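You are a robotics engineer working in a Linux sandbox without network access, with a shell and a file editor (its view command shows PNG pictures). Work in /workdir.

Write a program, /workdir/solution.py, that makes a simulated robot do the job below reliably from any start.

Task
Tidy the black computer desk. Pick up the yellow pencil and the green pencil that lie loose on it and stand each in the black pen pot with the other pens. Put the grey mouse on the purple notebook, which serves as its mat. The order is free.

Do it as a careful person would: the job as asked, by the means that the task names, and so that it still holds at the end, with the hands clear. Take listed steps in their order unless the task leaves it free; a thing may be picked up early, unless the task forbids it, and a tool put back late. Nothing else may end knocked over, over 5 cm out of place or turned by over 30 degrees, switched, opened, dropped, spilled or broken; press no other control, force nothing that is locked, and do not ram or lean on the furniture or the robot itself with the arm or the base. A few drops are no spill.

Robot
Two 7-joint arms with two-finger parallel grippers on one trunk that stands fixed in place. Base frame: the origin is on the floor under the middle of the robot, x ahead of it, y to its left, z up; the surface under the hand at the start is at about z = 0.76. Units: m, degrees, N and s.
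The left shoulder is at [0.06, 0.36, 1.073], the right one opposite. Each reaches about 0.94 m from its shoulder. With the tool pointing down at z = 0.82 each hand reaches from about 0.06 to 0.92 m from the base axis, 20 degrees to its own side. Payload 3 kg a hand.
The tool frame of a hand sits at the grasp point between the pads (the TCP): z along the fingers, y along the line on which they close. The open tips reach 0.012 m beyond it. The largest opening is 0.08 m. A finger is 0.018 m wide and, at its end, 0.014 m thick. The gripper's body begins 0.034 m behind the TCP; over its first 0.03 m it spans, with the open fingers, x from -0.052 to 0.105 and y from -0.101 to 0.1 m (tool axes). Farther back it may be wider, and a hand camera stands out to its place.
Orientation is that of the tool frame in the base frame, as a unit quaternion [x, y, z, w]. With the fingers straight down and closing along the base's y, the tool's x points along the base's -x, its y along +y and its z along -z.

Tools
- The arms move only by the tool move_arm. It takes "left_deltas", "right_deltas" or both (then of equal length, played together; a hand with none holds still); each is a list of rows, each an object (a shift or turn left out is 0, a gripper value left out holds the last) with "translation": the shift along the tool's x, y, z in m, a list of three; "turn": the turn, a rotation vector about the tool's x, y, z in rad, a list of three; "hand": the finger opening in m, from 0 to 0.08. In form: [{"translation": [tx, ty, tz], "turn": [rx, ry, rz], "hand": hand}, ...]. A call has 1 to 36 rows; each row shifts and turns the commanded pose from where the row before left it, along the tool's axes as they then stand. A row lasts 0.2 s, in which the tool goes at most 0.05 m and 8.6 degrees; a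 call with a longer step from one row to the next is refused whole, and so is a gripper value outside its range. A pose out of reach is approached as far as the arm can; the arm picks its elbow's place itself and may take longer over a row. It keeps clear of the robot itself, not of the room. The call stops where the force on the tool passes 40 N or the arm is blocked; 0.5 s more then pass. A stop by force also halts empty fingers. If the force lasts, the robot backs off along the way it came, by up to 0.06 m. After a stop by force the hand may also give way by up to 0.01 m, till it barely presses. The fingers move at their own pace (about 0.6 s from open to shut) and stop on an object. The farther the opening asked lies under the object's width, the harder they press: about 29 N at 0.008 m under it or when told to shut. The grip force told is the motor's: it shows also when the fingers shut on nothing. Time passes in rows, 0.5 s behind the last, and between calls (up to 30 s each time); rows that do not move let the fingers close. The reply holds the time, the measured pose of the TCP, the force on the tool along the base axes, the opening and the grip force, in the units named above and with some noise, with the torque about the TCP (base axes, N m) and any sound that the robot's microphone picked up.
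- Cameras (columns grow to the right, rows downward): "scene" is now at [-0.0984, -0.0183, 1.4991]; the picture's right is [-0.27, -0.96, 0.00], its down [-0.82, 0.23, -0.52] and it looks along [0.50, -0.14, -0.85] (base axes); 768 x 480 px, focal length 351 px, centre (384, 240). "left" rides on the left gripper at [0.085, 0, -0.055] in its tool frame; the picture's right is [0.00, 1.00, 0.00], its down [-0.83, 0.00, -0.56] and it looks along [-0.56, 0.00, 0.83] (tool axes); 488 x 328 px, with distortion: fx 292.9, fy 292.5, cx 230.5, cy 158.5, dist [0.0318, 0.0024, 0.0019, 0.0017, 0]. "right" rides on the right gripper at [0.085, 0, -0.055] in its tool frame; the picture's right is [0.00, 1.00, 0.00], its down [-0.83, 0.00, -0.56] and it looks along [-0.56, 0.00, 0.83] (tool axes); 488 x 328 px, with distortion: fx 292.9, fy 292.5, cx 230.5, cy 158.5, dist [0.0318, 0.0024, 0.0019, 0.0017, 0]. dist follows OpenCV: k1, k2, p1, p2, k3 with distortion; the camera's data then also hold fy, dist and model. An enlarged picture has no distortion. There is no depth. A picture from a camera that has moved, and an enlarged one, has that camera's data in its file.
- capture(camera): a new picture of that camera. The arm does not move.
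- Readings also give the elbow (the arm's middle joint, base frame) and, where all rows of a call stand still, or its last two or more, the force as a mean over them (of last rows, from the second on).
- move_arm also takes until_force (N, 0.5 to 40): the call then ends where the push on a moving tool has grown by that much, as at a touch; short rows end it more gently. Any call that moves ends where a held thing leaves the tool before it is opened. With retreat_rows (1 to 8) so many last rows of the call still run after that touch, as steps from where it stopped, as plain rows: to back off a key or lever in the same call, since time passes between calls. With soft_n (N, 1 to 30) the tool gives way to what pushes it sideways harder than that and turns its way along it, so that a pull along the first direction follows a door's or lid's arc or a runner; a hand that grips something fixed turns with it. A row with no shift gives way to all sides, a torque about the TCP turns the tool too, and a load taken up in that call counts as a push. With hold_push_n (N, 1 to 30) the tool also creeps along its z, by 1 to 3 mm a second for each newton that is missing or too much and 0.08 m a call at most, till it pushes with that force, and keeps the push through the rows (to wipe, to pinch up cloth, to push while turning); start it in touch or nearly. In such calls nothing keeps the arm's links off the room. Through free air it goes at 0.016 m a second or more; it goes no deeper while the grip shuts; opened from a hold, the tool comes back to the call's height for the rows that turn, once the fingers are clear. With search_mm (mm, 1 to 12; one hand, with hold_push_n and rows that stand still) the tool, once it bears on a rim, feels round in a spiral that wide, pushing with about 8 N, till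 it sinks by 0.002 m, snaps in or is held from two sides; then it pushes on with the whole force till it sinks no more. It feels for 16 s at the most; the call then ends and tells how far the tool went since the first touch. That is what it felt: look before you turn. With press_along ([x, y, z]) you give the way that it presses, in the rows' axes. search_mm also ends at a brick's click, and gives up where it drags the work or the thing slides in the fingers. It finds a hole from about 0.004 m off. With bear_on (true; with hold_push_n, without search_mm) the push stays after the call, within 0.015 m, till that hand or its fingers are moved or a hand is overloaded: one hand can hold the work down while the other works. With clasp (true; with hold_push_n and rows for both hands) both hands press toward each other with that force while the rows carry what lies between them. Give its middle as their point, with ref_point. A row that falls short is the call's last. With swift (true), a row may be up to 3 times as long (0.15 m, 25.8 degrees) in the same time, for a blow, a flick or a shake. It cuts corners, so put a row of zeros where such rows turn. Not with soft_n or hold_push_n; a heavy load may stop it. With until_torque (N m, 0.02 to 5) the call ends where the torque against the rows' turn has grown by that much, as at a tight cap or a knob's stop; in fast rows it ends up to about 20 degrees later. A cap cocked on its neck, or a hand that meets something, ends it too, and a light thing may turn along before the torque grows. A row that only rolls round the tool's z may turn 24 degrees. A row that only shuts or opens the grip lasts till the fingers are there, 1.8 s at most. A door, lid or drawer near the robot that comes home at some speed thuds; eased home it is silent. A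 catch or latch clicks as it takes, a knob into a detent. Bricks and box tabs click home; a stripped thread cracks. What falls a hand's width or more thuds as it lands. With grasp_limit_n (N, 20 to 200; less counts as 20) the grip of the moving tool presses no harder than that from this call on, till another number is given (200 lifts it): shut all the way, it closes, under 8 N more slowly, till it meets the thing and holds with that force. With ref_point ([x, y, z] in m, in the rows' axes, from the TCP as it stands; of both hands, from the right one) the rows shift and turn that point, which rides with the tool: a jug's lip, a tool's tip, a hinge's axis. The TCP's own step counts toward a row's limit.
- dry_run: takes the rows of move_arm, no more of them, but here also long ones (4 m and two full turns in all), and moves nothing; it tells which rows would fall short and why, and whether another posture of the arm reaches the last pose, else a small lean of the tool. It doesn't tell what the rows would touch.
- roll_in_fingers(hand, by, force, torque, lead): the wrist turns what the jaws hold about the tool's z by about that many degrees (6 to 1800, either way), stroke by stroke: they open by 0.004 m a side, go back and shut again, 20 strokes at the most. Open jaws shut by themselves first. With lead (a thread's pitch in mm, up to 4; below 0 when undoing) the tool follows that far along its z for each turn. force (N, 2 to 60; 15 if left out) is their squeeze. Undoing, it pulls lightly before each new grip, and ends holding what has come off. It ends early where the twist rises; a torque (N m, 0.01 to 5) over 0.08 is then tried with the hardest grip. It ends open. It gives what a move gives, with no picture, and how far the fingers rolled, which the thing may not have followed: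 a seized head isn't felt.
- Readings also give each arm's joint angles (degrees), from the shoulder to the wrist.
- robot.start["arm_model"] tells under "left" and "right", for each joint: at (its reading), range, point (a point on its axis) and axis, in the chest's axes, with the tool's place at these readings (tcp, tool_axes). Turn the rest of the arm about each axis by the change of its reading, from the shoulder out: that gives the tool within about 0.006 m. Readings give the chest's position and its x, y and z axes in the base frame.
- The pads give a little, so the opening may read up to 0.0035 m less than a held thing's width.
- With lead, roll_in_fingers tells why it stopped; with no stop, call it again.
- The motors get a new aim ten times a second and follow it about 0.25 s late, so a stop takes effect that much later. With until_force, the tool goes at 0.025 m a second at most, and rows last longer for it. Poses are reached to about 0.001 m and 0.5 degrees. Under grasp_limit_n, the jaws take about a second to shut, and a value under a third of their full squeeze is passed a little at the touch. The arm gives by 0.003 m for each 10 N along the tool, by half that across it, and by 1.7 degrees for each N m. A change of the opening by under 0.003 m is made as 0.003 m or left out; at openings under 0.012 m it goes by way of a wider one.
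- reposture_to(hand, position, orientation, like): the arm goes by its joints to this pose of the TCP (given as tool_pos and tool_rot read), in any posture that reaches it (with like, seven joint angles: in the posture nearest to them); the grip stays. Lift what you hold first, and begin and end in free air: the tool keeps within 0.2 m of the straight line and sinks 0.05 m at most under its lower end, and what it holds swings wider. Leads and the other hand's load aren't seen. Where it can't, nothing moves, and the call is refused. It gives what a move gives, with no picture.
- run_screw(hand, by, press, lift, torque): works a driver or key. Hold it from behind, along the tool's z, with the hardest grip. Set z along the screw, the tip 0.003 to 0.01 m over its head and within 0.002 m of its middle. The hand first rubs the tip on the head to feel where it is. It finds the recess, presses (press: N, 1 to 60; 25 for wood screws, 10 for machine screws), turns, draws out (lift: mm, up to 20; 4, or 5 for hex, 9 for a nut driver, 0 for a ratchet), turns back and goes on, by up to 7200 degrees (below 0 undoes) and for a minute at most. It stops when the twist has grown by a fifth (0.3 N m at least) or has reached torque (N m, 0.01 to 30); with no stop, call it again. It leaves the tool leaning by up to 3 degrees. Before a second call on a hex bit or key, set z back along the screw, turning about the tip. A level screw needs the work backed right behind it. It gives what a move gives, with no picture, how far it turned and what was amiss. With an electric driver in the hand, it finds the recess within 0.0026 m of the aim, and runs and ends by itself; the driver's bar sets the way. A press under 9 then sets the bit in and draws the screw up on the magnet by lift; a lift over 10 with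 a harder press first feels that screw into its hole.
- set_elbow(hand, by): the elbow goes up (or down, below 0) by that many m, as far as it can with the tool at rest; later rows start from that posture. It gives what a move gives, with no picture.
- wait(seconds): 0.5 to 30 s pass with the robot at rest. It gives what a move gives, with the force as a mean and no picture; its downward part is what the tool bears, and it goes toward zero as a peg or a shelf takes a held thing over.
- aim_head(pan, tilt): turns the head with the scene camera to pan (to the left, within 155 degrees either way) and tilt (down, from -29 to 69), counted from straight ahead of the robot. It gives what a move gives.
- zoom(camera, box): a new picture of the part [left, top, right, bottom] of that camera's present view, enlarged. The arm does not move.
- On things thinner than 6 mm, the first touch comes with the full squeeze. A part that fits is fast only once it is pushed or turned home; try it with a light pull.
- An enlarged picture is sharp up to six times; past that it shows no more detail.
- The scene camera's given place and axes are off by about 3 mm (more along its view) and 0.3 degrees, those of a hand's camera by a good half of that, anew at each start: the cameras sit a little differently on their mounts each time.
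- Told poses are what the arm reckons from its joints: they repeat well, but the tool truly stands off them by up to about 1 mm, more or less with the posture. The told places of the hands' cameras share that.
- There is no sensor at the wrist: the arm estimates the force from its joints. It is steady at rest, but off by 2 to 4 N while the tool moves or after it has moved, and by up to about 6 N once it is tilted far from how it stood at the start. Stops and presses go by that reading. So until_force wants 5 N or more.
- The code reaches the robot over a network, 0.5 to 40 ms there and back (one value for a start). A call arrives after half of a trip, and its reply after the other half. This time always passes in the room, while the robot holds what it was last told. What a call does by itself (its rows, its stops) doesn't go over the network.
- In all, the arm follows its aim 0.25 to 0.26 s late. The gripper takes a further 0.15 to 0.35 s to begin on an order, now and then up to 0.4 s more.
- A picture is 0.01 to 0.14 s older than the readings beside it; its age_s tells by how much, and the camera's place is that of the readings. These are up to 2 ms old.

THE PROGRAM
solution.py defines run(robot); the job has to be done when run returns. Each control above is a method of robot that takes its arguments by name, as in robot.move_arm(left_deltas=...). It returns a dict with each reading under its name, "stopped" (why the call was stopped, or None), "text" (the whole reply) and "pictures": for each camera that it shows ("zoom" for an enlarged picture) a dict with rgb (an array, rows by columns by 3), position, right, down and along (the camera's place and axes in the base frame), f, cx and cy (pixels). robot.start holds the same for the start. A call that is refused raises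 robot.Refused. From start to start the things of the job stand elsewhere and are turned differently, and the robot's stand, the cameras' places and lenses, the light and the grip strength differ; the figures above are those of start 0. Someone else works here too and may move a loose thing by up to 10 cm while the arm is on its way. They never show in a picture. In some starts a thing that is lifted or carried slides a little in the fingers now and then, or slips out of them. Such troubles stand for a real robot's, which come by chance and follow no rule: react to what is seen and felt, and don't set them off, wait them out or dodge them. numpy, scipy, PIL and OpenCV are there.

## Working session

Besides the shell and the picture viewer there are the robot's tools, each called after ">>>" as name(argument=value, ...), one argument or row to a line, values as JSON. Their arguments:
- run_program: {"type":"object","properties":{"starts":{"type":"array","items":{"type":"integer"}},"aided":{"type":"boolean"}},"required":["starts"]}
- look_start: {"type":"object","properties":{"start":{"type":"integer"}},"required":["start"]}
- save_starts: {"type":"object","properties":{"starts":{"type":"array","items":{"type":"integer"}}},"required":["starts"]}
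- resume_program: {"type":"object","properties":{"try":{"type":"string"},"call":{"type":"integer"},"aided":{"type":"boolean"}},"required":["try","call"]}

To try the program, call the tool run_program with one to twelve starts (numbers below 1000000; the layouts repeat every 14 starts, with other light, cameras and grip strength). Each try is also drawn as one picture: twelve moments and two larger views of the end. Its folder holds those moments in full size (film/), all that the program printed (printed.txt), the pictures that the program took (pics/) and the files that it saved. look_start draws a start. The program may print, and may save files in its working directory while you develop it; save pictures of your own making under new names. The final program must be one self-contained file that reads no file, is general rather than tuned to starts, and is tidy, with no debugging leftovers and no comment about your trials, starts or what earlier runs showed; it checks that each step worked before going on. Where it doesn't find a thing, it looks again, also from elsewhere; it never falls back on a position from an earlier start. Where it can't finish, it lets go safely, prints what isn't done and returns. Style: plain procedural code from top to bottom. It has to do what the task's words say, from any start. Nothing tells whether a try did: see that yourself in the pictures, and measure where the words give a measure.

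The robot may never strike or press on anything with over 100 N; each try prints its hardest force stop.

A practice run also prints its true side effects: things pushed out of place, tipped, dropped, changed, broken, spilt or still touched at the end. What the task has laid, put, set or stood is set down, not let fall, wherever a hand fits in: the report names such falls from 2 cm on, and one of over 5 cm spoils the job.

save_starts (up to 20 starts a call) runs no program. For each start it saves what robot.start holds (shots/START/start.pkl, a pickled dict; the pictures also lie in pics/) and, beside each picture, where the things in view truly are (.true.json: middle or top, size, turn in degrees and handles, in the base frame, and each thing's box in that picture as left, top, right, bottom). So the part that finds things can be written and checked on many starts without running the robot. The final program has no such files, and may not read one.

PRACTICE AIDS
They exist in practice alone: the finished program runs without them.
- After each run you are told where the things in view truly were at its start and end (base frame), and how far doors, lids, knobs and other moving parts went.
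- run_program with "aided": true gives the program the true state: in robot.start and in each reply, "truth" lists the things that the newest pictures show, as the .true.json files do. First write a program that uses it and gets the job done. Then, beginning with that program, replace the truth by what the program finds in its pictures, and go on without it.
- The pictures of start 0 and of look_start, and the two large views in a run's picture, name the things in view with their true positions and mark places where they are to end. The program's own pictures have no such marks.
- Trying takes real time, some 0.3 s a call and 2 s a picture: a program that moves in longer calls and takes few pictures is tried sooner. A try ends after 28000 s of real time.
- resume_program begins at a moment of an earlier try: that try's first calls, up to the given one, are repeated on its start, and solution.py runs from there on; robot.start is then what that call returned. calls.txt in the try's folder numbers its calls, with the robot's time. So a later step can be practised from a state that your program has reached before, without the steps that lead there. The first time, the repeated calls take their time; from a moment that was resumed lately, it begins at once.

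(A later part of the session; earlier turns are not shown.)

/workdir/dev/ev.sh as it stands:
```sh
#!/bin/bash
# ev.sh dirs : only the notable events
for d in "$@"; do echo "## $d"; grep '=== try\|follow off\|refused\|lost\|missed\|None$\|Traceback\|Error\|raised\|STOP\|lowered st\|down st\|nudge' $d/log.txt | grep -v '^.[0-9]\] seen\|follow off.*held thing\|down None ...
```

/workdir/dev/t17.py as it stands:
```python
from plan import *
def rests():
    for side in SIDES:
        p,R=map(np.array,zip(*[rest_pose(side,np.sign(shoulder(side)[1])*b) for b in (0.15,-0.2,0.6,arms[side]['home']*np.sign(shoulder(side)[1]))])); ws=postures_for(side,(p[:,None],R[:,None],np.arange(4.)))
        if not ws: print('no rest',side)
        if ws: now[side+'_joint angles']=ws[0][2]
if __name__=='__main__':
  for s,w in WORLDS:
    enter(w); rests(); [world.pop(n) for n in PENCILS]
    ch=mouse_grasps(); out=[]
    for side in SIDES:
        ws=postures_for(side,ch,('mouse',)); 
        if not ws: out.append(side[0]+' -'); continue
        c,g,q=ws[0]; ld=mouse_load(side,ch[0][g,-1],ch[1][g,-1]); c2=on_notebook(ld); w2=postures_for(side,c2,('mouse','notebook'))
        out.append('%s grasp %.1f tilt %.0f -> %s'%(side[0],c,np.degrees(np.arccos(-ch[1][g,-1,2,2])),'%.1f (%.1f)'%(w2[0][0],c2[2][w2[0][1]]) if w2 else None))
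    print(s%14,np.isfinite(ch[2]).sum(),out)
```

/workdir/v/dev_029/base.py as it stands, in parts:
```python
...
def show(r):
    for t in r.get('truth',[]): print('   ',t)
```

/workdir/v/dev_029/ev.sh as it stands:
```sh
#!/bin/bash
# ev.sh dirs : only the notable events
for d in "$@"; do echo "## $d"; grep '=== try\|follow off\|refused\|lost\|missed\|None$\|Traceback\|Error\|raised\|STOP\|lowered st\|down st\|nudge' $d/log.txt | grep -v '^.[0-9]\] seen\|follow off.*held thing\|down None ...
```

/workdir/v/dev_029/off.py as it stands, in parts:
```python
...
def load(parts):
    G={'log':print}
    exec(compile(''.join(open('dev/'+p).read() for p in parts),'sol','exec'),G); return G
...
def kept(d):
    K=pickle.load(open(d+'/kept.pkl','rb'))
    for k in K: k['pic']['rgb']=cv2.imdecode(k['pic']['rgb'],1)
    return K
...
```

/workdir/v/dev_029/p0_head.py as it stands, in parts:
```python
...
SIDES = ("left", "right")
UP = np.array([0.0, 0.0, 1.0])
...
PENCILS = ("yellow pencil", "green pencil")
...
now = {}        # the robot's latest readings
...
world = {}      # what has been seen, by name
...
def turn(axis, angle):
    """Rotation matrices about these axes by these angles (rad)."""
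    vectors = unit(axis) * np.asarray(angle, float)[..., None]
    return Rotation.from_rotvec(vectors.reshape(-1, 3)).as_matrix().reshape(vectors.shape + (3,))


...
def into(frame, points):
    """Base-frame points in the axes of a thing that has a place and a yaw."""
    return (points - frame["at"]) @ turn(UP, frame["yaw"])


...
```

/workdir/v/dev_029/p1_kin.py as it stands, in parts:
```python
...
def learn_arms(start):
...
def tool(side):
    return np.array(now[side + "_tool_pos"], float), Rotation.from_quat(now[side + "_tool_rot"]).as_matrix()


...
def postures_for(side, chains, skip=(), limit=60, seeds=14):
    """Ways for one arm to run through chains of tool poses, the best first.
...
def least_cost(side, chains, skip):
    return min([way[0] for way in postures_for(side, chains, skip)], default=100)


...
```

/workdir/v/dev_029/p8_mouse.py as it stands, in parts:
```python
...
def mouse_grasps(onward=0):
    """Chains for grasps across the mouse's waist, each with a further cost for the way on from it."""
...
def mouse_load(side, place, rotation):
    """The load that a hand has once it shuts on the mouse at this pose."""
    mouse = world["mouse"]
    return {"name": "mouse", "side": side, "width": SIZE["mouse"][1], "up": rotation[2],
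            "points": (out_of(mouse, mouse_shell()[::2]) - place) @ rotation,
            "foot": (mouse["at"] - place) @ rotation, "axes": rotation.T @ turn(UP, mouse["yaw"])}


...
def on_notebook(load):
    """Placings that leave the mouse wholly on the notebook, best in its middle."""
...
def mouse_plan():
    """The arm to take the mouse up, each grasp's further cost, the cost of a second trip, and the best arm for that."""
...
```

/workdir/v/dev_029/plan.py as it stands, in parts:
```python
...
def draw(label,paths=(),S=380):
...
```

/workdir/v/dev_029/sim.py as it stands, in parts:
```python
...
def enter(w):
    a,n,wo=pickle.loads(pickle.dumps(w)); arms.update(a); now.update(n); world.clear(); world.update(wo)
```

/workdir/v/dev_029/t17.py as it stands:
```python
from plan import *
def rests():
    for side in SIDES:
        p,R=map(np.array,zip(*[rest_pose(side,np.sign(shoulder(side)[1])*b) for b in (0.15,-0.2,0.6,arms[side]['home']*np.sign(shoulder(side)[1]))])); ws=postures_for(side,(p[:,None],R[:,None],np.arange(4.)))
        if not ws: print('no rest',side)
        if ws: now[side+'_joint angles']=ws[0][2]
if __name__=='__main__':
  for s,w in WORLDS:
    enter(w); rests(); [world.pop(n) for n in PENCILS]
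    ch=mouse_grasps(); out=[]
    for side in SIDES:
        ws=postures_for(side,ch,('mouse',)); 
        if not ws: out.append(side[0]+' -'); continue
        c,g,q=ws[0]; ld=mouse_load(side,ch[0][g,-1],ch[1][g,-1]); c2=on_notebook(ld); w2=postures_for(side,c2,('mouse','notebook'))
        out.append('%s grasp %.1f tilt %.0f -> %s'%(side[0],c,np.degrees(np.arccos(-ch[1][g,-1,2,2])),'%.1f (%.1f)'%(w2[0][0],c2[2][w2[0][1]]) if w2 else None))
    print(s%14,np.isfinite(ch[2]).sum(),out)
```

>>> run_program(
  starts=[70,71,73,74,76,77,78,79,80,81,82,89],
  aided=true,
)

```text
start 70: the program ran to its end; ended at 399 s after 290 calls; force stops 0; side effects: none; picture: runs/031_start70/film.png
truly, at the start (base frame, m): pencil middle [0.339, 0.008, 0.764], turned 87.0 degrees; pen pot middle [0.559, -0.318, 0.809], turned 8.0 degrees; pencil middle [0.575, 0.171, 0.764], turned -78.0 degrees; computer mouse middle [0.406, -0.498, 0.779], turned -103.0 degrees; notebook middle [0.747, 0.091, 0.766], turned -97.0 degrees; pen middle [0.542, -0.296, 0.835], turned -48.0 degrees; pen middle [0.558, -0.298, 0.83], turned -41.0 degrees; marker pen middle [0.545, -0.313, 0.832], turned -114.0 degrees; pen middle [0.549, -0.327, 0.824], turned -22.0 degrees; keyboard middle [0.43, -0.056, 0.773], turned -90.0 degrees
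truly, at the end (base frame, m): pencil middle [0.565, -0.305, 0.834], turned -113.0 degrees; pen pot middle [0.559, -0.319, 0.809], turned 8.0 degrees; pencil middle [0.558, -0.339, 0.839], turned -115.0 degrees; computer mouse middle [0.745, 0.088, 0.792], turned 103.0 degrees; notebook middle [0.747, 0.091, 0.766], turned -97.0 degrees
All done.

start 71: the program ran to its end; ended at 436 s after 295 calls; force stops 0; side effects: none; picture: runs/031_start71/film.png
truly, at the start (base frame, m): pencil middle [0.325, -0.084, 0.764], turned -90.0 degrees; pen pot middle [0.56, -0.094, 0.809], turned 180.0 degrees; pencil middle [0.365, 0.263, 0.764], turned 177.0 degrees; computer mouse middle [0.555, -0.41, 0.779], turned 115.0 degrees; notebook middle [0.699, 0.194, 0.766], turned -68.0 degrees; pen middle [0.573, -0.119, 0.835], turned 116.0 degrees; pen middle [0.532, -0.093, 0.835], turned 2.0 degrees; pen middle [0.545, -0.07, 0.835], turned -60.0 degrees; marker pen middle [0.577, -0.096, 0.831], turned -73.0 degrees; keyboard middle [0.43, -0.034, 0.773], turned -90.0 degrees
truly, at the end (base frame, m): pencil middle [0.536, -0.098, 0.841], turned 151.0 degrees; pen pot middle [0.56, -0.094, 0.809], turned 180.0 degrees; pencil middle [0.549, -0.07, 0.844], turned -94.0 degrees; computer mouse middle [0.702, 0.192, 0.792], turned 92.0 degrees; notebook middle [0.699, 0.194, 0.766], turned -68.0 degrees
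All done.

start 73: the program ran to its end; ended at 285 s after 185 calls; force stops 0; side effects: none; picture: runs/031_start73/film.png
truly, at the start (base frame, m): pencil middle [0.372, 0.056, 0.764], turned 83.0 degrees; pen pot middle [0.61, -0.074, 0.809], turned 76.0 degrees; pencil middle [0.544, 0.39, 0.764], turned 5.0 degrees; computer mouse middle [0.458, -0.315, 0.779], turned -164.0 degrees; notebook middle [0.783, 0.289, 0.766], turned -124.0 degrees; marker pen middle [0.627, -0.079, 0.83], turned -155.0 degrees; pen middle [0.61, -0.083, 0.823], turned 150.0 degrees; pen middle [0.601, -0.076, 0.823], turned 61.0 degrees; pen middle [0.608, -0.063, 0.823], turned -16.0 degrees; keyboard middle [0.48, 0.073, 0.773], turned -90.0 degrees
truly, at the end (base frame, m): pencil middle [0.583, -0.067, 0.845], turned 6.0 degrees; pen pot middle [0.61, -0.074, 0.809], turned 76.0 degrees; pencil middle [0.603, -0.044, 0.849], turned 96.0 degrees; computer mouse middle [0.78, 0.287, 0.792], turned -124.0 degrees; notebook middle [0.783, 0.289, 0.766], turned -124.0 degrees
All done.

start 74: the program ran to its end; ended at 651 s after 427 calls; force stops 0; side effects: none; picture: runs/031_start74/film.png
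truly, at the start (base frame, m): pencil middle [0.275, -0.073, 0.764], turned -99.0 degrees; pen pot middle [0.506, -0.109, 0.809], turned 101.0 degrees; pencil middle [0.432, 0.353, 0.764], turned 70.0 degrees; computer mouse middle [0.447, -0.31, 0.779], turned -116.0 degrees; notebook middle [0.59, 0.142, 0.766], turned -16.0 degrees; pen middle [0.484, -0.127, 0.835], turned 37.0 degrees; marker pen middle [0.507, -0.126, 0.831], turned -153.0 degrees; pen middle [0.527, -0.089, 0.835], turned -139.0 degrees; pen middle [0.502, -0.081, 0.835], turned -77.0 degrees
truly, at the end (base frame, m): pencil middle [0.493, -0.082, 0.848], turned 98.0 degrees; pen pot middle [0.506, -0.109, 0.809], turned 101.0 degrees; pencil middle [0.488, -0.09, 0.843], turned -76.0 degrees; computer mouse middle [0.588, 0.346, 0.779], turned 2.0 degrees; notebook middle [0.59, 0.142, 0.766], turned -16.0 degrees
Not done: the mouse is not on the notebook.

start 76: the program ran to its end; ended at 391 s after 276 calls; force stops 0; side effects: none; picture: runs/031_start76/film.png
truly, at the start (base frame, m): pencil middle [0.325, -0.132, 0.764], turned -90.0 degrees; pen pot middle [0.559, -0.228, 0.809], turned 76.0 degrees; pencil middle [0.509, 0.214, 0.764], turned -137.0 degrees; computer mouse middle [0.561, -0.432, 0.779], turned -150.0 degrees; notebook middle [0.756, 0.2, 0.766], turned -46.0 degrees; pen middle [0.532, -0.235, 0.835], turned 12.0 degrees; marker pen middle [0.553, -0.244, 0.831], turned -177.0 degrees; pen middle [0.567, -0.201, 0.835], turned -102.0 degrees; pen middle [0.586, -0.219, 0.835], turned -164.0 degrees; keyboard middle [0.43, -0.082, 0.773], turned -90.0 degrees
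truly, at the end (base frame, m): pencil middle [0.549, -0.216, 0.835], turned -41.0 degrees; pen pot middle [0.559, -0.228, 0.809], turned 76.0 degrees; pencil middle [0.528, -0.226, 0.849], turned 1.0 degrees; computer mouse middle [0.755, 0.2, 0.792], turned -65.0 degrees; notebook middle [0.756, 0.2, 0.766], turned -46.0 degrees
All done.

start 77: the program ran to its end; ended at 550 s after 384 calls; force stops 0; side effects: none; picture: runs/031_start77/film.png
truly, at the start (base frame, m): pencil middle [0.325, -0.178, 0.764], turned -90.0 degrees; pen pot middle [0.56, -0.188, 0.809], turned 180.0 degrees; pencil middle [0.329, 0.134, 0.764], turned -80.0 degrees; computer mouse middle [0.58, -0.488, 0.779], turned 180.0 degrees; notebook middle [0.65, 0.071, 0.766], turned -100.0 degrees; pen middle [0.573, -0.213, 0.835], turned 116.0 degrees; pen middle [0.532, -0.187, 0.835], turned 1.0 degrees; marker pen middle [0.576, -0.19, 0.831], turned -74.0 degrees; pen middle [0.544, -0.164, 0.835], turned -61.0 degrees; keyboard middle [0.43, -0.128, 0.773], turned -90.0 degrees
truly, at the end (base frame, m): pencil middle [0.541, -0.213, 0.849], turned 41.0 degrees; pen pot middle [0.56, -0.188, 0.809], turned 180.0 degrees; pencil middle [0.534, -0.205, 0.848], turned -144.0 degrees; computer mouse middle [0.649, 0.065, 0.792], turned 61.0 degrees; notebook middle [0.65, 0.071, 0.766], turned -100.0 degrees
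All done.

start 78: the program ran to its end; ended at 338 s after 241 calls; force stops 0; side effects: none; picture: runs/031_start78/film.png
truly, at the start (base frame, m): pencil middle [0.32, -0.101, 0.764], turned -96.0 degrees; pen pot middle [0.56, -0.186, 0.809], turned 180.0 degrees; pencil middle [0.525, 0.209, 0.764], turned 77.0 degrees; computer mouse middle [0.409, -0.475, 0.779], turned 35.0 degrees; notebook middle [0.691, 0.176, 0.766], turned -164.0 degrees; pen middle [0.573, -0.211, 0.835], turned 116.0 degrees; pen middle [0.532, -0.185, 0.835], turned 1.0 degrees; marker pen middle [0.576, -0.188, 0.831], turned -74.0 degrees; pen middle [0.544, -0.162, 0.835], turned -61.0 degrees
truly, at the end (base frame, m): pencil middle [0.57, -0.2, 0.836], turned 143.0 degrees; pen pot middle [0.56, -0.186, 0.809], turned 180.0 degrees; pencil middle [0.544, -0.169, 0.837], turned 1.0 degrees; computer mouse middle [0.689, 0.174, 0.792], turned -104.0 degrees; notebook middle [0.691, 0.176, 0.766], turned -164.0 degrees
All done.

start 79: the program ran to its end; ended at 341 s after 241 calls; force stops 0; side effects: none; picture: runs/031_start79/film.png
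truly, at the start (base frame, m): pencil middle [0.361, -0.263, 0.764], turned 90.0 degrees; pen pot middle [0.61, -0.152, 0.809], turned 180.0 degrees; pencil middle [0.641, 0.272, 0.764], turned 163.0 degrees; computer mouse middle [0.61, -0.445, 0.779], turned 133.0 degrees; notebook middle [0.698, 0.042, 0.766], turned 106.0 degrees; pen middle [0.582, -0.151, 0.835], turned 1.0 degrees; pen middle [0.623, -0.177, 0.835], turned 116.0 degrees; pen middle [0.594, -0.128, 0.835], turned -61.0 degrees; marker pen middle [0.626, -0.154, 0.831], turned -74.0 degrees; keyboard middle [0.48, -0.092, 0.773], turned -90.0 degrees
truly, at the end (base frame, m): pencil middle [0.587, -0.155, 0.839], turned 142.0 degrees; pen pot middle [0.61, -0.152, 0.809], turned 180.0 degrees; pencil middle [0.606, -0.124, 0.846], turned -52.0 degrees; computer mouse middle [0.697, 0.046, 0.792], turned 64.0 degrees; notebook middle [0.698, 0.042, 0.766], turned 106.0 degrees
All done.

start 80: the program ran to its end; ended at 544 s after 367 calls; force stops 0; side effects: none; picture: runs/031_start80/film.png
truly, at the start (base frame, m): pencil middle [0.375, -0.2, 0.764], turned -90.0 degrees; pen pot middle [0.609, -0.28, 0.809], turned -16.0 degrees; pencil middle [0.538, 0.197, 0.764], turned 23.0 degrees; computer mouse middle [0.634, -0.479, 0.779], turned 116.0 degrees; notebook middle [0.812, 0.098, 0.766], turned 90.0 degrees; pen middle [0.603, -0.253, 0.835], turned -80.0 degrees; marker pen middle [0.593, -0.274, 0.831], turned 91.0 degrees; pen middle [0.617, -0.308, 0.835], turned 104.0 degrees; pen middle [0.636, -0.289, 0.835], turned 166.0 degrees; keyboard middle [0.48, -0.15, 0.773], turned -90.0 degrees
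truly, at the end (base frame, m): pencil middle [0.586, -0.28, 0.838], turned -50.0 degrees; pen pot middle [0.609, -0.28, 0.809], turned -16.0 degrees; pencil middle [0.62, -0.27, 0.835], turned -138.0 degrees; computer mouse middle [0.811, 0.102, 0.792], turned -109.0 degrees; notebook middle [0.812, 0.098, 0.766], turned 90.0 degrees
All done.

start 81: the program ran to its end; ended at 354 s after 253 calls; force stops 0; side effects: none; picture: runs/031_start81/film.png
truly, at the start (base frame, m): pencil middle [0.325, -0.207, 0.764], turned -90.0 degrees; pen pot middle [0.594, -0.078, 0.809], turned -143.0 degrees; pencil middle [0.539, 0.155, 0.764], turned -91.0 degrees; computer mouse middle [0.589, -0.462, 0.779], turned 88.0 degrees; notebook middle [0.68, 0.195, 0.766], turned -26.0 degrees; pen middle [0.567, -0.068, 0.835], turned -23.0 degrees; marker pen middle [0.608, -0.07, 0.831], turned -36.0 degrees; pen middle [0.62, -0.09, 0.835], turned 153.0 degrees; pen middle [0.571, -0.094, 0.835], turned 39.0 degrees; keyboard middle [0.43, -0.157, 0.773], turned -90.0 degrees
truly, at the end (base frame, m): pencil middle [0.592, -0.063, 0.835], turned -79.0 degrees; pen pot middle [0.594, -0.078, 0.809], turned -143.0 degrees; pencil middle [0.568, -0.085, 0.844], turned 23.0 degrees; computer mouse middle [0.684, 0.193, 0.792], turned 94.0 degrees; notebook middle [0.68, 0.195, 0.766], turned -26.0 degrees
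All done.

start 82: the program ran to its end; ended at 428 s after 303 calls; force stops 1, the hardest at 40 N; side effects: none; picture: runs/031_start82/film.png
truly, at the start (base frame, m): pencil middle [0.373, -0.062, 0.764], turned -82.0 degrees; pen pot middle [0.663, -0.102, 0.809], turned 160.0 degrees; pencil middle [0.47, 0.237, 0.764], turned 180.0 degrees; computer mouse middle [0.43, -0.532, 0.779], turned 170.0 degrees; notebook middle [0.75, 0.162, 0.766], turned 95.0 degrees; pen middle [0.657, -0.074, 0.835], turned -80.0 degrees; pen middle [0.637, -0.091, 0.835], turned -18.0 degrees; pen middle [0.667, -0.13, 0.835], turned 96.0 degrees; keyboard middle [0.48, -0.023, 0.773], turned -90.0 degrees; marker pen middle [0.678, -0.11, 0.831], turned -94.0 degrees
truly, at the end (base frame, m): pencil middle [0.646, -0.09, 0.837], turned -74.0 degrees; pen pot middle [0.663, -0.102, 0.809], turned 160.0 degrees; pencil middle [0.657, -0.075, 0.845], turned -89.0 degrees; computer mouse middle [0.752, 0.165, 0.792], turned -104.0 degrees; notebook middle [0.75, 0.162, 0.766], turned 95.0 degrees
All done.

start 89: the program ran to its end; ended at 326 s after 229 calls; force stops 0; side effects: none; picture: runs/031_start89/film.png
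truly, at the start (base frame, m): pencil middle [0.344, -0.479, 0.764], turned 55.0 degrees; pen pot middle [0.462, -0.684, 0.809], turned 135.0 degrees; pencil middle [0.68, -0.416, 0.764], turned -29.0 degrees; notebook middle [0.698, -0.689, 0.766], turned 34.0 degrees; keyboard middle [0.412, -0.549, 0.773], turned -135.0 degrees; pen middle [0.443, -0.663, 0.835], turned -43.0 degrees; pen middle [0.468, -0.656, 0.835], turned -105.0 degrees; pen middle [0.454, -0.711, 0.835], turned 71.0 degrees; marker pen middle [0.472, -0.697, 0.831], turned -118.0 degrees
truly, at the end (base frame, m): pencil middle [0.438, -0.674, 0.844], turned 130.0 degrees; pen pot middle [0.462, -0.684, 0.809], turned 135.0 degrees; pencil middle [0.431, -0.691, 0.849], turned -14.0 degrees; computer mouse middle [0.701, -0.686, 0.792], turned 155.0 degrees; notebook middle [0.698, -0.689, 0.766], turned 34.0 degrees
All done.
```

```bash
cd /workdir; dev/ev.sh runs/031_*; awk '/=== try mouse/{f=1} f' runs/031_start74/log.txt | sed 's/np.float64//g' | cut -c1-170
```

```text
## runs/031_start70

[6] === try yellow
[136] === try green
[260] === try mouse
## runs/031_start71

[8] === try yellow x2
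[165] === try green [205] STOP call l held thing left the tool; the commanded pose is now the measur [207] follow off [ 22. 13. -6. 148. 11. 30. 0.] [ 2.280e+01 1.320e+01 -6.
[222] === try green
[309] === try mouse [381] STOP call r held thing left the tool; the commanded pose is now the measur
[383] === try mouse
## runs/031_start73
 [10] seen green None
[10] === try yellow
[114] === try green
[203] === try mouse
## runs/031_start74

[8] === try yellow
[141] === try green
[254] === try mouse
## runs/031_start76

[8] === try yellow [35] seen yellow None x2
[130] === try green
[255] === try mouse
## runs/031_start77

[8] === try yellow [45] seen yellow None
[140] === try green [209] refused [ 145. 19. -103. 143. -107. 70. -205.] it found no way there;
[244] === try green
[287] === try mouse
[363] === try green [426] lowered stopped in row 35 (right hand): the force on the tool changed by a
## runs/031_start78

[7] === try yellow
[123] === try green
[246] === try mouse
## runs/031_start79

[7] === try yellow [52] seen yellow None
[144] === try green
[238] === try mouse
## runs/031_start80

[9] === try yellow
[118] === try green [175] lost green [0.487 0.094 0.814] [176] STOP call l held thing left the tool; the commanded pose is now the measur
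[194] === try green [234] nudge 153 -0.06 [273] STOP call l held thing left the tool; the commanded pose is now the measur
[293] === try mouse x2
[439] === try green
## runs/031_start81

[8] === try yellow
[142] === try green
[243] === try mouse
## runs/031_start82

[8] === try yellow [49] seen yellow None
[152] === try green
[244] === try mouse [295] STOP call r force on the tool passed its limit at 40 N (the readings are f [297] follow off [ 1. 14. -12. 148. -63. 31. -37.] [ -1.3 12.9 -13.4 148.9 -
[297] === try mouse
## runs/031_start89
 [14] seen notebook None x3
[26] === try yellow
[135] === try green
[237] === try mouse
[254] === try mouse
[254] path right [((3.1), 0, 6)]
[264] mouse plan [((10.7), 'left', (5.5)), ((9.8), 'right', (7.4))] 8.8 left
[264] path right [((5.1), 0, 7)]
[274] pic 28 right 
[274] notebook fit 0.66 None
[274] seen notebook [0.592 0.143 0.76 ] 0.66 err [2 1] yaw 1 tilt 0
[276] path right [((3.4), 0, 6)]
[283] pic 29 right 
[283] seen mouse [ 0.447 -0.308  0.76 ] 1.11 err [0 2] yaw -0 tilt 0
[283] path right [((10.7), 0, 5)]
[291] pic 30 right 
[291] mouse there 0.71
[294] down [ 0.  0. -0.]
[296] shut 0.0624 20.7
[298] path right [((8.5), 0, 20), ((7.8), 1, 20), ((8.9), 2, 20), ((8.4), 3, 20), ((9.3), 4, 20)]
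[332] touch 6 None [0.8 1.  3.1] [0.8, -0.4, 6.6]
[335] === try mouse
[335] path right [((4.4), 0, 10)]
[346] mouse plan [((8.0), 'left', (4.7)), ((8.6), 'right', (6.8))] 9.9 left
[346] path left [((2.3), 0, 2)]
[351] pic 31 left 
[351] notebook fit 0.77 None
[351] seen notebook [0.595 0.145 0.76 ] 0.77 err [5 3] yaw 1 tilt 0
[352] path left [((1.3), 0, 1)]
[354] pic 32 left 
[354] seen mouse [0.464 0.305 0.76 ] 1.16 err [3 4] yaw -1 tilt 0
[354] path left [((8.0), 0, 2)]
[360] pic 33 left 
[360] mouse there 0.47
[363] down [-1. -0. -1.]
[365] shut 0.0628 21.2
[366] path left [((1.6), 0, 7)]
[379] touch 6 stopped in row 22 (left hand): the force on the tool changed by as much as was asked; the commanded pose now lies on the row's lin [0.3 0.5 3.4] [0.0, 0.0, 
[382] === try mouse
[382] path left [((0.4), 0, 2)]
[386] mouse plan [((7.0), 'left', (4.6)), (100, 'right', (9.7))] 9.7 left
[386] path left [((2.3), 0, 1)]
[390] pic 34 left 
[390] notebook fit 0.77 None
[390] seen notebook [0.595 0.145 0.76 ] 0.77 err [5 3] yaw 1 tilt 0
[391] path left [((1.3), 0, 1)]
[393] pic 35 left 
[393] seen mouse [0.587 0.352 0.76 ] 1.16 err [1 4] yaw -1 tilt 0
[393] path left [((7.2), 0, 3)]
[402] pic 36 left 
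[402] mouse there 0.45
[406] down [-0. -1. -1.]
[407] shut 0.0624 21.2
[409] path left [((1.0), 0, 2)]
[417] touch 6 None [-0.3 -0.7  2.8] [-0.8, -0.6, 2.2]
[419] === try mouse
[419] path left [((0.5), 0, 2)]
[423] mouse plan [((7.0), 'left', (4.9)), (100, 'right', (10.1))] 10.1 left
[423] path left [((2.3), 0, 1)]
[427] pic 37 left 
[427] notebook fit 0.78 None
[427] seen notebook [0.595 0.145 0.76 ] 0.78 err [5 3] yaw 1 tilt 0
[428] path left [((1.3), 0, 1)]
[430] pic 38 left 
[430] seen mouse [0.588 0.348 0.76 ] 1.16 err [2 4] yaw -0 tilt 0
[430] path left [((7.2), 0, 3)]
[438] pic 39 left 
[438] mouse there 0.44
[441] down [ 0.  0. -0.]
[442] shut 0.0624 20.8
[444] path left [((1.0), 0, 2)]
[452] touch 6 None [-1.4 -0.9  2.9] [0.0, -1.0, 3.4]
[455] === try mouse
[455] path left [((0.5), 0, 2)]
[459] mouse plan [((7.0), 'left', (4.4)), (100, 'right', (9.6))] 9.6 left
[459] path left [((2.3), 0, 1)]
[462] pic 40 left 
[462] notebook fit 0.77 None
[462] seen notebook [0.595 0.145 0.76 ] 0.77 err [5 3] yaw 1 tilt 0
[464] path left [((1.3), 0, 1)]
[465] pic 41 left 
[465] seen mouse [0.587 0.348 0.76 ] 1.16 err [1 4] yaw -1 tilt 0
[465] path left [((7.2), 0, 3)]
[473] pic 42 left 
[473] mouse there 0.44
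[476] down [0. 0. 0.]
[478] shut 0.0624 21.4
[480] path left [((1.0), 0, 2)]
[488] touch 6 None [ 0.1 -0.5  2.8] [-0.5, -0.3, 4.3]
[491] === try mouse
[491] path left [((0.5), 0, 2)]
[495] mouse plan [((7.0), 'left', (4.9)), (100, 'right', (9.8))] 9.8 left
[495] path left [((2.3), 0, 1)]
[498] pic 43 left 
[498] notebook fit 0.77 None
[498] seen notebook [0.595 0.145 0.76 ] 0.77 err [5 3] yaw 1 tilt 0
[499] path left [((1.3), 0, 1)]
[501] pic 44 left 
[501] seen mouse [0.588 0.348 0.76 ] 1.16 err [1 4] yaw -1 tilt 0
[501] path left [((7.2), 0, 3)]
[509] pic 45 left 
[509] mouse there 0.43
[512] down [-0. -1. -0.]
[514] shut 0.0624 21.2
[515] path left [((1.0), 0, 2)]
[523] touch 6 None [ 0.  -0.7  2.7] [-0.3, -0.4, 2.4]
[526] === try mouse
[526] path left [((0.5), 0, 2)]
[530] mouse plan [((6.9), 'left', (4.5)), (100, 'right', (9.7))] 9.7 left
[530] path left [((2.3), 0, 1)]
[534] pic 46 left 
[534] notebook fit 0.77 None
[534] seen notebook [0.595 0.145 0.76 ] 0.77 err [5 3] yaw 1 tilt 0
[535] path left [((1.3), 0, 1)]
[537] pic 47 left 
[537] seen mouse [0.588 0.348 0.76 ] 1.16 err [1 4] yaw -1 tilt 0
[537] path left [((7.1), 0, 3)]
[545] pic 48 left 
[545] mouse there 0.46
[548] down [1. 1. 0.]
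[550] shut 0.0624 21.2
[551] path left [((1.0), 0, 2)]
[559] touch 6 stopped in row 22 (left hand): the force on the tool changed by as much as was asked; the commanded pose now lies on the row's lin [ 0.2 -0.6  2.8] [-0.7, -
[562] === try mouse
[562] path left [((0.5), 0, 2)]
[566] mouse plan [((7.0), 'left', (4.5)), (100, 'right', (9.7))] 9.7 left
[566] path left [((2.3), 0, 1)]
[570] pic 49 left 
[570] notebook fit 0.77 None
[570] seen notebook [0.595 0.145 0.76 ] 0.77 err [5 3] yaw 1 tilt 0
[571] path left [((1.3), 0, 1)]
[573] pic 50 left 
[573] seen mouse [0.589 0.348 0.76 ] 1.16 err [2 3] yaw -1 tilt 0
[573] path left [((7.2), 0, 3)]
[582] pic 51 left 
[582] mouse there 0.42
[584] path left [((1.6), 0, 2)]
[587] pic 52 left 
[587] seen mouse [0.586 0.342 0.76 ] 1.17 err [-1 -3] yaw -1 tilt 0
[587] path left [((6.9), 0, 2)]
[592] pic 53 left 
[592] mouse there 0.49
[596] down [-0. -0.  0.]
[597] shut 0.0624 21.2
[599] path left [((1.0), 0, 2)]
[607] touch 6 stopped in row 22 (left hand): the force on the tool changed by as much as was asked; the commanded pose now lies on the row's lin [ 0.4 -0.2  2.8] [-0.5, -
[610] === try mouse
[610] path left [((0.5), 0, 2)]
[614] mouse plan [((6.9), 'left', (4.4)), (100, 'right', (9.7))] 9.7 left
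[614] path left [((2.3), 0, 1)]
[617] pic 54 left 
[617] notebook fit 0.77 None
[617] seen notebook [0.595 0.145 0.76 ] 0.77 err [5 3] yaw 1 tilt 0
[618] path left [((1.3), 0, 1)]
[621] pic 55 left 
[621] seen mouse [0.589 0.354 0.76 ] 1.16 err [1 3] yaw -1 tilt 0
[621] path left [((7.1), 0, 3)]
[630] pic 56 left 
[630] mouse there 0.44
[633] down [ 0. -1.  0.]
[635] shut 0.0628 21.0
[636] path left [((1.0), 0, 2)]
[644] touch 6 stopped in row 22 (left hand): the force on the tool changed by as much as was asked; the commanded pose now lies on the row's lin [0.4 0.3 3. ] [0.4, -1.0,
[647] path left [((0.5), 0, 2)]
```

View /workdir/runs/031_start74/film.png

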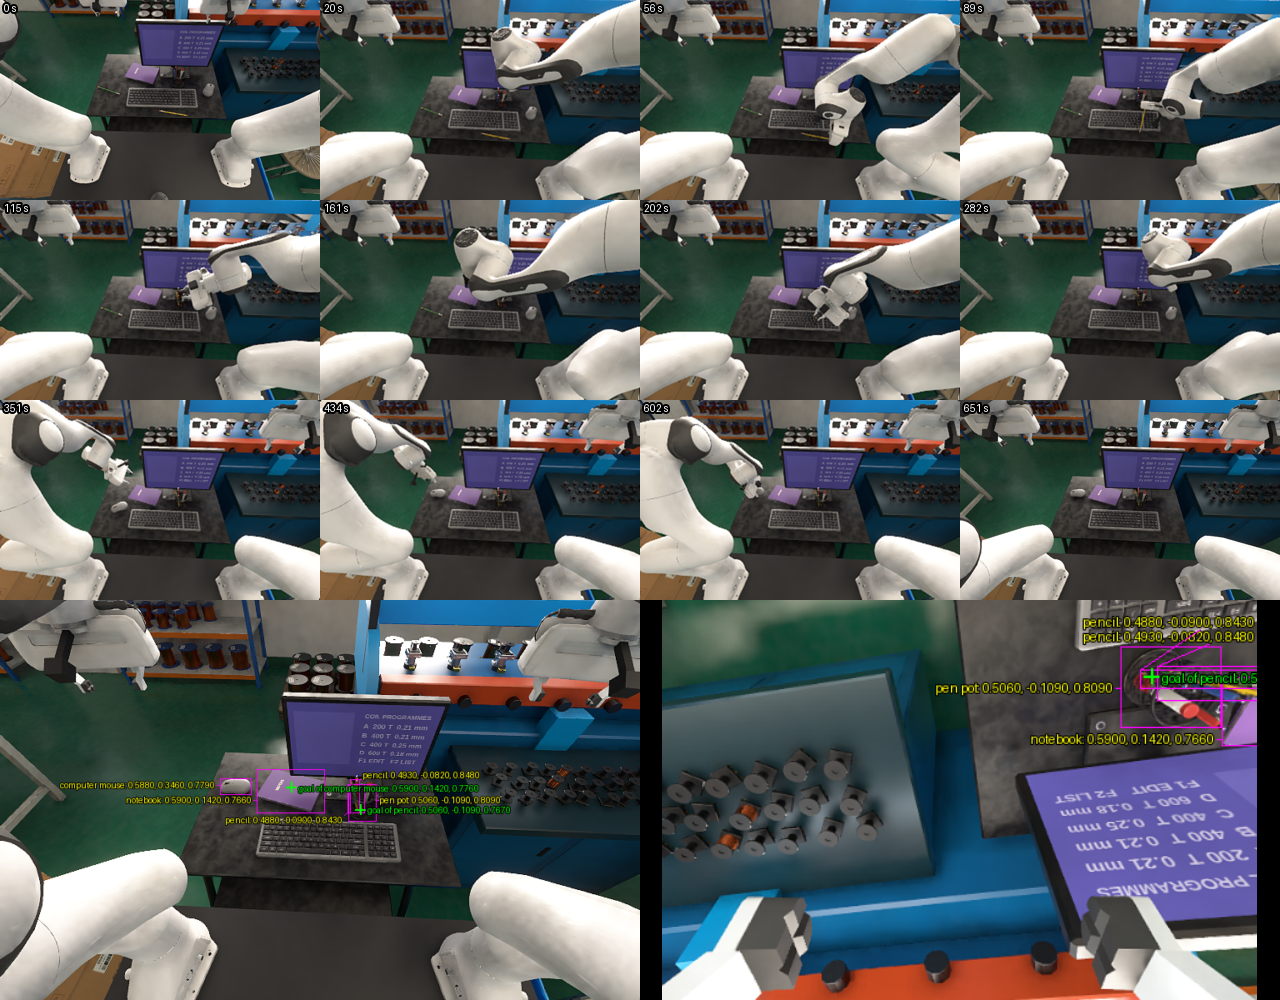

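```bash
cd /workdir; cat > dev/t44.py <<'E'
from t17 import *
d=sys.argv[1]; K=kept(d); s=int(d.split('start')[1]); learn_arms(pickle.load(open(f'shots/{s%14}/start.pkl','rb')))
k=K[int(sys.argv[2])]; now.update(k['now']); world.clear(); world.update(k['world']); side=k['camera']
P,R=tool(side); P=P+0.06*R[:,2]; print('hand in mouse',into(world['mouse'],P).round(3),(turn(UP,-world['mouse']['yaw'])@R).round(2).tolist())
ld=mouse_load(side,P,R); ch=on_notebook(ld); print('real: finite',np.isfinite(ch[2]).sum(),ch[2].min(),least_cost(side,ch,('mouse','notebook')),least_cost(side,ch,('mouse','notebook','other arm')))
pl,ro,c=mouse_grasps()
for i in range(len(c)):
    ch=on_notebook(mouse_load(side,pl[i,-1],ro[i,-1])); print('%.1f/%d/%.1f'%(min(ch[2].min(),99),np.isfinite(ch[2]).sum(),least_cost(side,ch,('mouse','notebook'))),end=' ' if i%8<7 else '\n')
cv2.imwrite('v/show.png',cv2.resize(draw(s),None,fx=2,fy=2))
E
python3 dev/t44.py runs/031_start74 39
```

```text
hand in mouse [-0.013  0.     0.018] [[0.94, 0.0, -0.34], [0.0, -1.0, 0.0], [-0.34, -0.0, -0.94]]
real: finite 0 inf 100 100
99.0/0/100.0 5.1/2/5.8 99.0/0/100.0 5.1/6/5.3 99.0/0/100.0 3.4/17/3.9 99.0/0/100.0 6.3/1/8.4
5.1/3/7.4 4.6/7/5.4 99.0/0/100.0 3.4/20/3.8 99.0/0/100.0 2.9/23/3.2 99.0/0/100.0 99.0/0/100.0
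99.0/0/100.0 99.0/0/100.0 6.2/1/8.4 5.4/2/5.7 5.3/1/6.1 5.1/3/5.4 5.6/1/6.7 5.0/2/6.4
5.9/1/100.0 99.0/0/100.0 5.2/1/6.3 99.0/0/100.0 4.7/4/5.6 99.0/0/100.0 4.5/5/5.7 4.3/5/4.9
99.0/0/100.0 99.0/0/100.0 5.7/1/7.1 99.0/0/100.0 5.6/2/6.5 99.0/0/100.0 3.2/5/5.0 2.9/10/3.7
5.6/1/100.0 99.0/0/100.0 4.6/3/6.5 99.0/0/100.0 3.0/6/4.1 99.0/0/100.0 3.1/8/4.0 3.0/21/3.7
99.0/0/100.0 6.2/1/8.5 99.0/0/100.0 5.2/1/6.1 5.9/1/6.9 5.1/1/6.1 5.8/1/6.7 5.5/1/7.3
5.9/1/100.0 5.0/1/6.2 99.0/0/100.0 4.7/4/5.4 99.0/0/100.0 4.5/5/4.9 99.0/0/100.0 99.0/0/100.0
```

```bash
cd /workdir; cat > dev/t45.py <<'E'
from t17 import *
for s,w in WORLDS[:5]:
    enter(w); rests(); [world.pop(n) for n in PENCILS]
    t=time.process_time(); pl,ro,c=mouse_grasps(); P=[on_notebook(mouse_load(None,pl[i,-1],ro[i,-1])) for i in range(len(c))]; t1=time.process_time()
    W={side:[postures_for(side,p,('mouse','notebook','other arm')) for p in P] for side in SIDES}; t2=time.process_time(); mouse_plan(); print(s,t1-t,t2-t1,time.process_time()-t2)
E
python3 dev/t45.py; for s in 77 80 82; do echo "## $s"; grep -v "\] pic\|seen \(white\|blue\|red\|black\)\|\] ring\|mount" runs/031_start$s/log.txt | sed 's/np.float64//g; s/stopped[^:]*: the force on the tool//; s/the commanded pose[^[]*//' | cut -c1-190 > v/l$s.txt; done; awk '/^\[140\] === try green/{f=1} f' v/l77.txt | head -75
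```

```text
0 1.5937718859999999 10.666162173 1.9899006210000003
15 1.364167310000001 14.078172624 2.594065997999998
16 1.4700203499999986 17.209492623000003 3.182688057
17 1.5008529170000031 9.481609649 2.1691193599999963
18 1.5990664259999932 2.1386341550000054 1.1812286129999876
## 77
## 80
## 82
[140] === try green pencil
[140] path right [((2.6), 0, 7)]
[149] arms green pencil [(8.6, 'left'), (8.0, 'right')]
[152] path right [((1.5), 0, 2)]
[156] seen green pencil [0.329 0.134 0.764] 0 err [0 0 0] yaw -1 tilt 0
[156] lies 0.002 0.0252
[156] path right [((3.3), 0, 2)]
[162] seen green pencil [0.329 0.134 0.764] 0 err [0 0 0] yaw -1 tilt 0
[162] grasp 0 0 3.0 3.0 3.0
[168] touch 6 None [-0.1  0.4  1.6] [-1.7, -1.9, 3.9]
[170] shut 0.0069 20.9
[172] path right [((16.4), 0, 20), ((18.1), 1, 20), ((27.8), 2, 20), ((28.5), 3, 20), ((20.1), 4, 20)]
[197] insert {'line': 0.0046, 'close': 0.0045, 'gap': 0.0224} lean 13.5 cost 6.08 0.75
[197] inhand green pencil true [71.   0.  26.2] model [71.4  0.  22.4] w 0.0069 tilt 96 z [0.949, 1.119]
[197] held [ 9.8 12.1  0. ]
[197] path right [((15.6), 0, 15)]
[209] refused [ 145.   19. -103.  143. -107.   70. -205.] it found no way there; nothing moved
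[209] path right [((10.5), 0, 20), ((13.5), 1, 20), ((11.1), 2, 20), ((10.0), 3, 20), ((19.1), 4, 20), ((13.9), 5, 20)]
[241] touch 6  changed by as much as was asked; [-0.2 -0.7  3.4] [-0.7, 1.4, -1.4]
[244] === try green pencil
[244] path right [((3.9), 0, 7)]
[253] arms green pencil [(8.4, 'right')]
[255] path right [((1.4), 0, 1)]
[258] seen green pencil [ 0.483 -0.422  0.764] 0 err [0 0 0] yaw -0 tilt 0
[258] lies 0.0015 0.0419
[258] path right [((2.0), 0, 2)]
[264] seen green pencil [ 0.483 -0.42   0.764] 0 err [0 2 0] yaw 0 tilt 0
[264] grasp 0 0 0.0 0.0 0.0
[271] touch 6  changed by as much as was asked; [ 0.6 -0.1  1.4] [-1.6, 2.1, 0.2]
[272] shut 0.0069 21.1
[274] path right []
[274] path right [((4.6), 0, 7), ((5.0), 1, 12), ((2.8), 2, 2)]
[284] touch 6  changed by as much as was asked; [-1.  -0.3  3.1] [-0.9, 0.3, -0.9]
[287] === try mouse
[287] path right [((0.4), 0, 2)]
[291] mouse plan [(100, 'left', (4.5)), ((5.3), 'right', (1.8))] 4.5 left
[291] path right [((4.4), 0, 8)]
[303] notebook fit 0.81 None
[303] seen notebook [0.649 0.068 0.76 ] 0.81 err [-1 -3] yaw 179 tilt 0
[305] path right [((6.3), 0, 8)]
[316] seen mouse [ 0.579 -0.489  0.76 ] 1.14 err [-1 -1] yaw -1 tilt 0
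[316] path right [((5.6), 0, 1)]
[320] mouse there 0.64
[323] down [0. 1. 0.]
[325] shut 0.0627 21.2
[326] path right [((10.2), 0, 20), ((11.5), 1, 20), ((12.2), 2, 20), ((11.9), 3, 20), ((12.9), 4, 20), ((11.4), 5, 20)]
[353] notebook fit 0.46 0.46
[353] inhand mouse true [-10.2   1.2  -6.3] model [-2.3 -0.2 -3.7] w 0.062 tilt 4 z [0.799, 0.841]
[353] seen notebook [0.649 0.068 0.76 ] 0.81 err [-1 -3] yaw 179 tilt 0
[360] touch 6  changed by as much as was asked; [-0.1 -0.2  4.8] [-3.8, 0.6, -2.2]
[362] path right [((1.4), 0, 1)]
[363] seen mouse [0.648 0.067 0.773] 1.16 err [-1  2] yaw 1 tilt 0
[363] notebook fit 0.72 None
[363] seen notebook [0.649 0.069 0.76 ] 0.72 err [-1 -2] yaw 179 tilt 0
[363] === try green pencil
[363] path right [((3.3), 0, 8)]
[374] arms green pencil [(10.3, 'right')]
[378] path right [((1.4), 0, 1)]
[380] seen green pencil [ 0.482 -0.424  0.764] 0 err [0 0 0] yaw -0 tilt 0
[380] lies 0.002 0.0504
[380] path right [((2.2), 0, 2)]
[385] seen green pencil [ 0.482 -0.424  0.764] 0 err [0 0 0] yaw -0 tilt 0
[385] grasp 60 60 1.0 1.0 0.0
[392] touch 6  changed by as much as was asked; [-0.1  0.4  1.7] [-1.2, 1.6, -0.1]
[394] shut 0.0063 21.4
[395] path right [((15.5), 0, 15), ((18.7), 1, 15), ((15.6), 2, 15), ((20.0), 3, 15), ((19.6), 4, 16), ((20.9), 5, 15)]
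[418] insert {'line': 0.0033, 'close': 0.001, 'gap': 0.0291} lean 16.3 cost 9.42 2.24
[418] inhand green pencil true [66.1  0.9 20.9] model [66.1  0.  21.7] w 0.0063 tilt 101 z [0.946, 1.114]
[418] held [ 9.8 10.3  0.1]
[418] pot check 0.7 0.7 [0. 3. 0.] clear 1.0
[426] lowered  changed by as much as was asked; [2.3, 0.5, -0.7]
[427] touch 6  changed by as much as was asked; [-4.3 -3.7 20.3] [1.6, 1.2, -0.9]
[428] touch 9  changed by as much as was asked; [-4.6 -3.5 20.2] [1.4, -0.3, -0.2]
[428] inhand green pencil true [65.5  0.9 21.4] model [66.1  0.  21.7] w 0.0063 tilt 101 z [0.794, 0.962]
[432] path right [((8.3), 0, 12), ((8.6), 1, 11), ((9.0), 2, 12), ((7.5), 3, 11), ((8.7), 4, 11), ((9.4), 5, 12)]
```

```bash
cd /workdir; awk '/^\[432\] path/{f=1} f' v/l77.txt | head -40; grep "arms\|insert" v/l77.txt | head -3; echo; awk '/^\[118\] === try green/{f=1} f' v/l80.txt | grep -v "path\|ring" | head -48
```

```text
[432] path right [((8.3), 0, 12), ((8.6), 1, 11), ((9.0), 2, 12), ((7.5), 3, 11), ((8.7), 4, 11), ((9.4), 5, 12)]
[447] path right [((5.9), 0, 8), ((6.5), 1, 8), ((5.7), 2, 7), ((6.1), 3, 8), ((7.6), 4, 12), ((6.5), 5, 9)]
[457] path right [((5.3), 0, 8), ((6.0), 1, 9), ((5.5), 2, 9), ((5.7), 3, 7), ((5.6), 4, 7), ((5.1), 5, 8)]
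[468] path right [((6.8), 0, 9), ((6.9), 1, 10), ((6.8), 2, 9), ((8.3), 3, 12), ((10.1), 4, 17), ((10.2), 5, 17)]
[481] seen yellow pencil [ 0.538 -0.213  0.851] 0.44 err [-2 -1  2] yaw 162 tilt 98
[481] seen pot [ 0.56  -0.188  0.76 ] 0 err [0 0] yaw -180 tilt 0
[481] path right [((17.9), 0, 13), ((18.4), 1, 13), ((18.3), 2, 13), ((14.9), 3, 9), ((18.1), 4, 13), ((20.8), 5, 16)]
[496] insert {'line': 0.0051, 'close': 0.0011, 'gap': 0.0237} lean 8.0 cost 7.71 3.07
[496] inhand green pencil true [64.9  0.3 28. ] model [66.1  0.  21.7] w 0.0063 tilt 93 z [0.953, 1.124]
[496] held [ 9.8 13.3 -0.1]
[496] path right [((10.9), 0, 7), ((11.7), 1, 9), ((9.4), 2, 4)]
[503] insert {'line': 0.0051, 'close': 0.0011, 'gap': 0.0246} lean 8.0 cost 7.69 2.14
[503] inhand green pencil true [65.4  1.1 27.8] model [65.3 -0.1 25.6] w 0.0063 tilt 89 z [0.952, 1.124]
[503] held [13.3 13.5 -0.1]
[503] pot check 0.75 0.75 [0. 3. 0.] clear 1.0
[511] lowered None [1.4, -0.3, -1.1]
[516] touch 6  changed by as much as was asked; [-0.4 -0.6  2.3] [1.0, 1.0, -0.4]
[516] inhand green pencil true [64.4  0.4 27.5] model [65.3 -0.1 25.6] w 0.0063 tilt 89 z [0.764, 0.935]
[516] pot check 0.71 0.71 [0. 3. 0.] clear 0.875
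[520] path right [((1.6), 0, 2)]
[524] path right [((1.5), 0, 2)]
[528] path right [((1.6), 0, 2)]
[531] path right [((3.3), 0, 9)]
[542] seen yellow pencil [ 0.542 -0.211  0.849] 0.47 err [1 2 0] yaw -176 tilt 99
[542] seen green pencil [ 0.536 -0.202  0.848] 0.42 err [2 3 0] yaw 1 tilt 95
[542] seen pot [ 0.56  -0.188  0.76 ] 0 err [0 0] yaw -180 tilt 0
[542] path right [((2.8), 0, 6)]
[8] arms yellow pencil [(1.9, 'left'), (1.8, 'right')]
[96] insert {'line': 0.0108, 'close': 0.0097, 'gap': 0.0295} lean 3.5 cost 1.1 1.09
[149] arms green pencil [(8.6, 'left'), (8.0, 'right')]

[118] === try green pencil
[121] arms green pencil [(5.6, 'left'), (6.6, 'right')]
[143] seen yellow pencil [ 0.587 -0.304  0.85 ] 0.37 err [ 0 -1  1] yaw 168 tilt 98
[143] seen green pencil [ 0.594 -0.301  0.845] 0.0 err [ 7  2 -4] yaw 170 tilt 98
[143] seen pot [ 0.608 -0.279  0.76 ] 0 err [-1  1] yaw 16 tilt 0
[148] seen green pencil [0.539 0.197 0.764] 0 err [1 0 0] yaw 0 tilt 0
[148] lies 0.0015 0.0941
[154] seen green pencil [0.537 0.197 0.764] 0 err [-1  0  0] yaw 0 tilt 0
[154] grasp 0 0 0.0 0.0 0.0
[161] touch 6  changed by as much as was asked; [-0.8  0.   1.2] [1.8, 0.7, 1.1]
[162] shut 0.0067 33.2
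[175] lost green pencil [0.487 0.094 0.814]
[176] STOP call stopped (left hand): the held thing left the tool; [array([0.487, 0.095, 0.814]), array([ 0.386, -0.41 ,  1.263])]
[178] follow off [ 45.  19. -10. 136. -33.  13. -77.] [ 41.4  20.1 -11.6 141.1 -32.9   9.2 -67.4] stopped (left hand): the held thing left the tool; 
[194] seen yellow pencil [ 0.586 -0.303  0.851] 0.39 err [-1  0  2] yaw -177 tilt 98
[194] seen green pencil [ 0.576 -0.287  0.851] 0.0 err [-11  16   2] yaw 82 tilt 98
[194] seen pot [ 0.609 -0.28   0.76 ] 0 err [0 0] yaw 16 tilt 0
[194] === try green pencil
[200] arms green pencil [(2.3, 'left'), (6.1, 'right')]
[206] seen green pencil [0.539 0.142 0.764] 0 err [0 0 0] yaw -0 tilt 0
[206] lies 0.0025 0.0242
[210] seen green pencil [0.539 0.143 0.764] 0 err [0 1 0] yaw -0 tilt 0
[210] grasp 0 0 0.61 0.61 0.61
[214] touch 6  changed by as much as was asked; [ 0.3 -0.5 18.8] [1.7, -2.0, -0.9]
[215] touch 9  changed by as much as was asked; [ 0.1 -0.5 18.7] [1.5, -1.3, -1.0]
[218] seen green pencil [0.539 0.143 0.764] 0 err [0 1 0] yaw -0 tilt 0
[218] lies 0.002 0.0247
[222] seen green pencil [0.538 0.142 0.764] 0 err [-1  0  0] yaw -0 tilt 0
[222] grasp 0 0 0.43 0.43 0.43
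[225] touch 6  changed by as much as was asked; [-0.1 -0.2 18.8] [1.7, 1.2, 0.3]
[227] touch 9  changed by as much as was asked; [ 0.1 -0.4 18.8] [0.9, 1.1, 0.5]
[230] seen green pencil [0.539 0.143 0.764] 0 err [0 1 0] yaw -0 tilt 0
[230] lies 0.0025 0.0276
[234] nudge 153 -0.06
[242] touch 6 None [ 1.1 -0.2  1.5] [0.7, 0.7, 3.7]
[249] seen green pencil [0.533 0.147 0.764] 0 err [ 0 -1  0] yaw -0 tilt 126
[249] lies 0.0015 0.0318
[253] seen green pencil [0.532 0.147 0.764] 0 err [-1 -1  0] yaw -0 tilt 126
[253] grasp 0 20 inf 4.62 1.0
[260] touch 6  changed by as much as was asked; [-0.9 -1.1  1.2] [1.6, -0.7, -0.4]
[261] shut 0.0067 33.0
[273] STOP call stopped (left hand): the held thing left the tool; [array([0.503, 0.109, 0.804]), array([ 0.386, -0.41 ,  1.263])]
[275] follow off [ 36.  22.  -7. 137. -31.  18. -84.] [ 35.6  22.3  -6.5 136.6 -32.2  17.7 -83.1] stopped (left hand): the held thing left the tool; 
[293] seen yellow pencil [ 0.586 -0.303  0.85 ] 0.38 err [-1  0  1] yaw 175 tilt 98
[293] seen green pencil [ 0.575 -0.286  0.851] 0.0 err [-12  17   2] yaw 82 tilt 98
[293] seen pot [ 0.608 -0.28   0.76 ] 0 err [-1  0] yaw 16 tilt 0
[293] === try mouse
[300] mouse plan [(100, 'left', (4.6)), ((5.9), 'right', (2.9))] 4.6 left
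```

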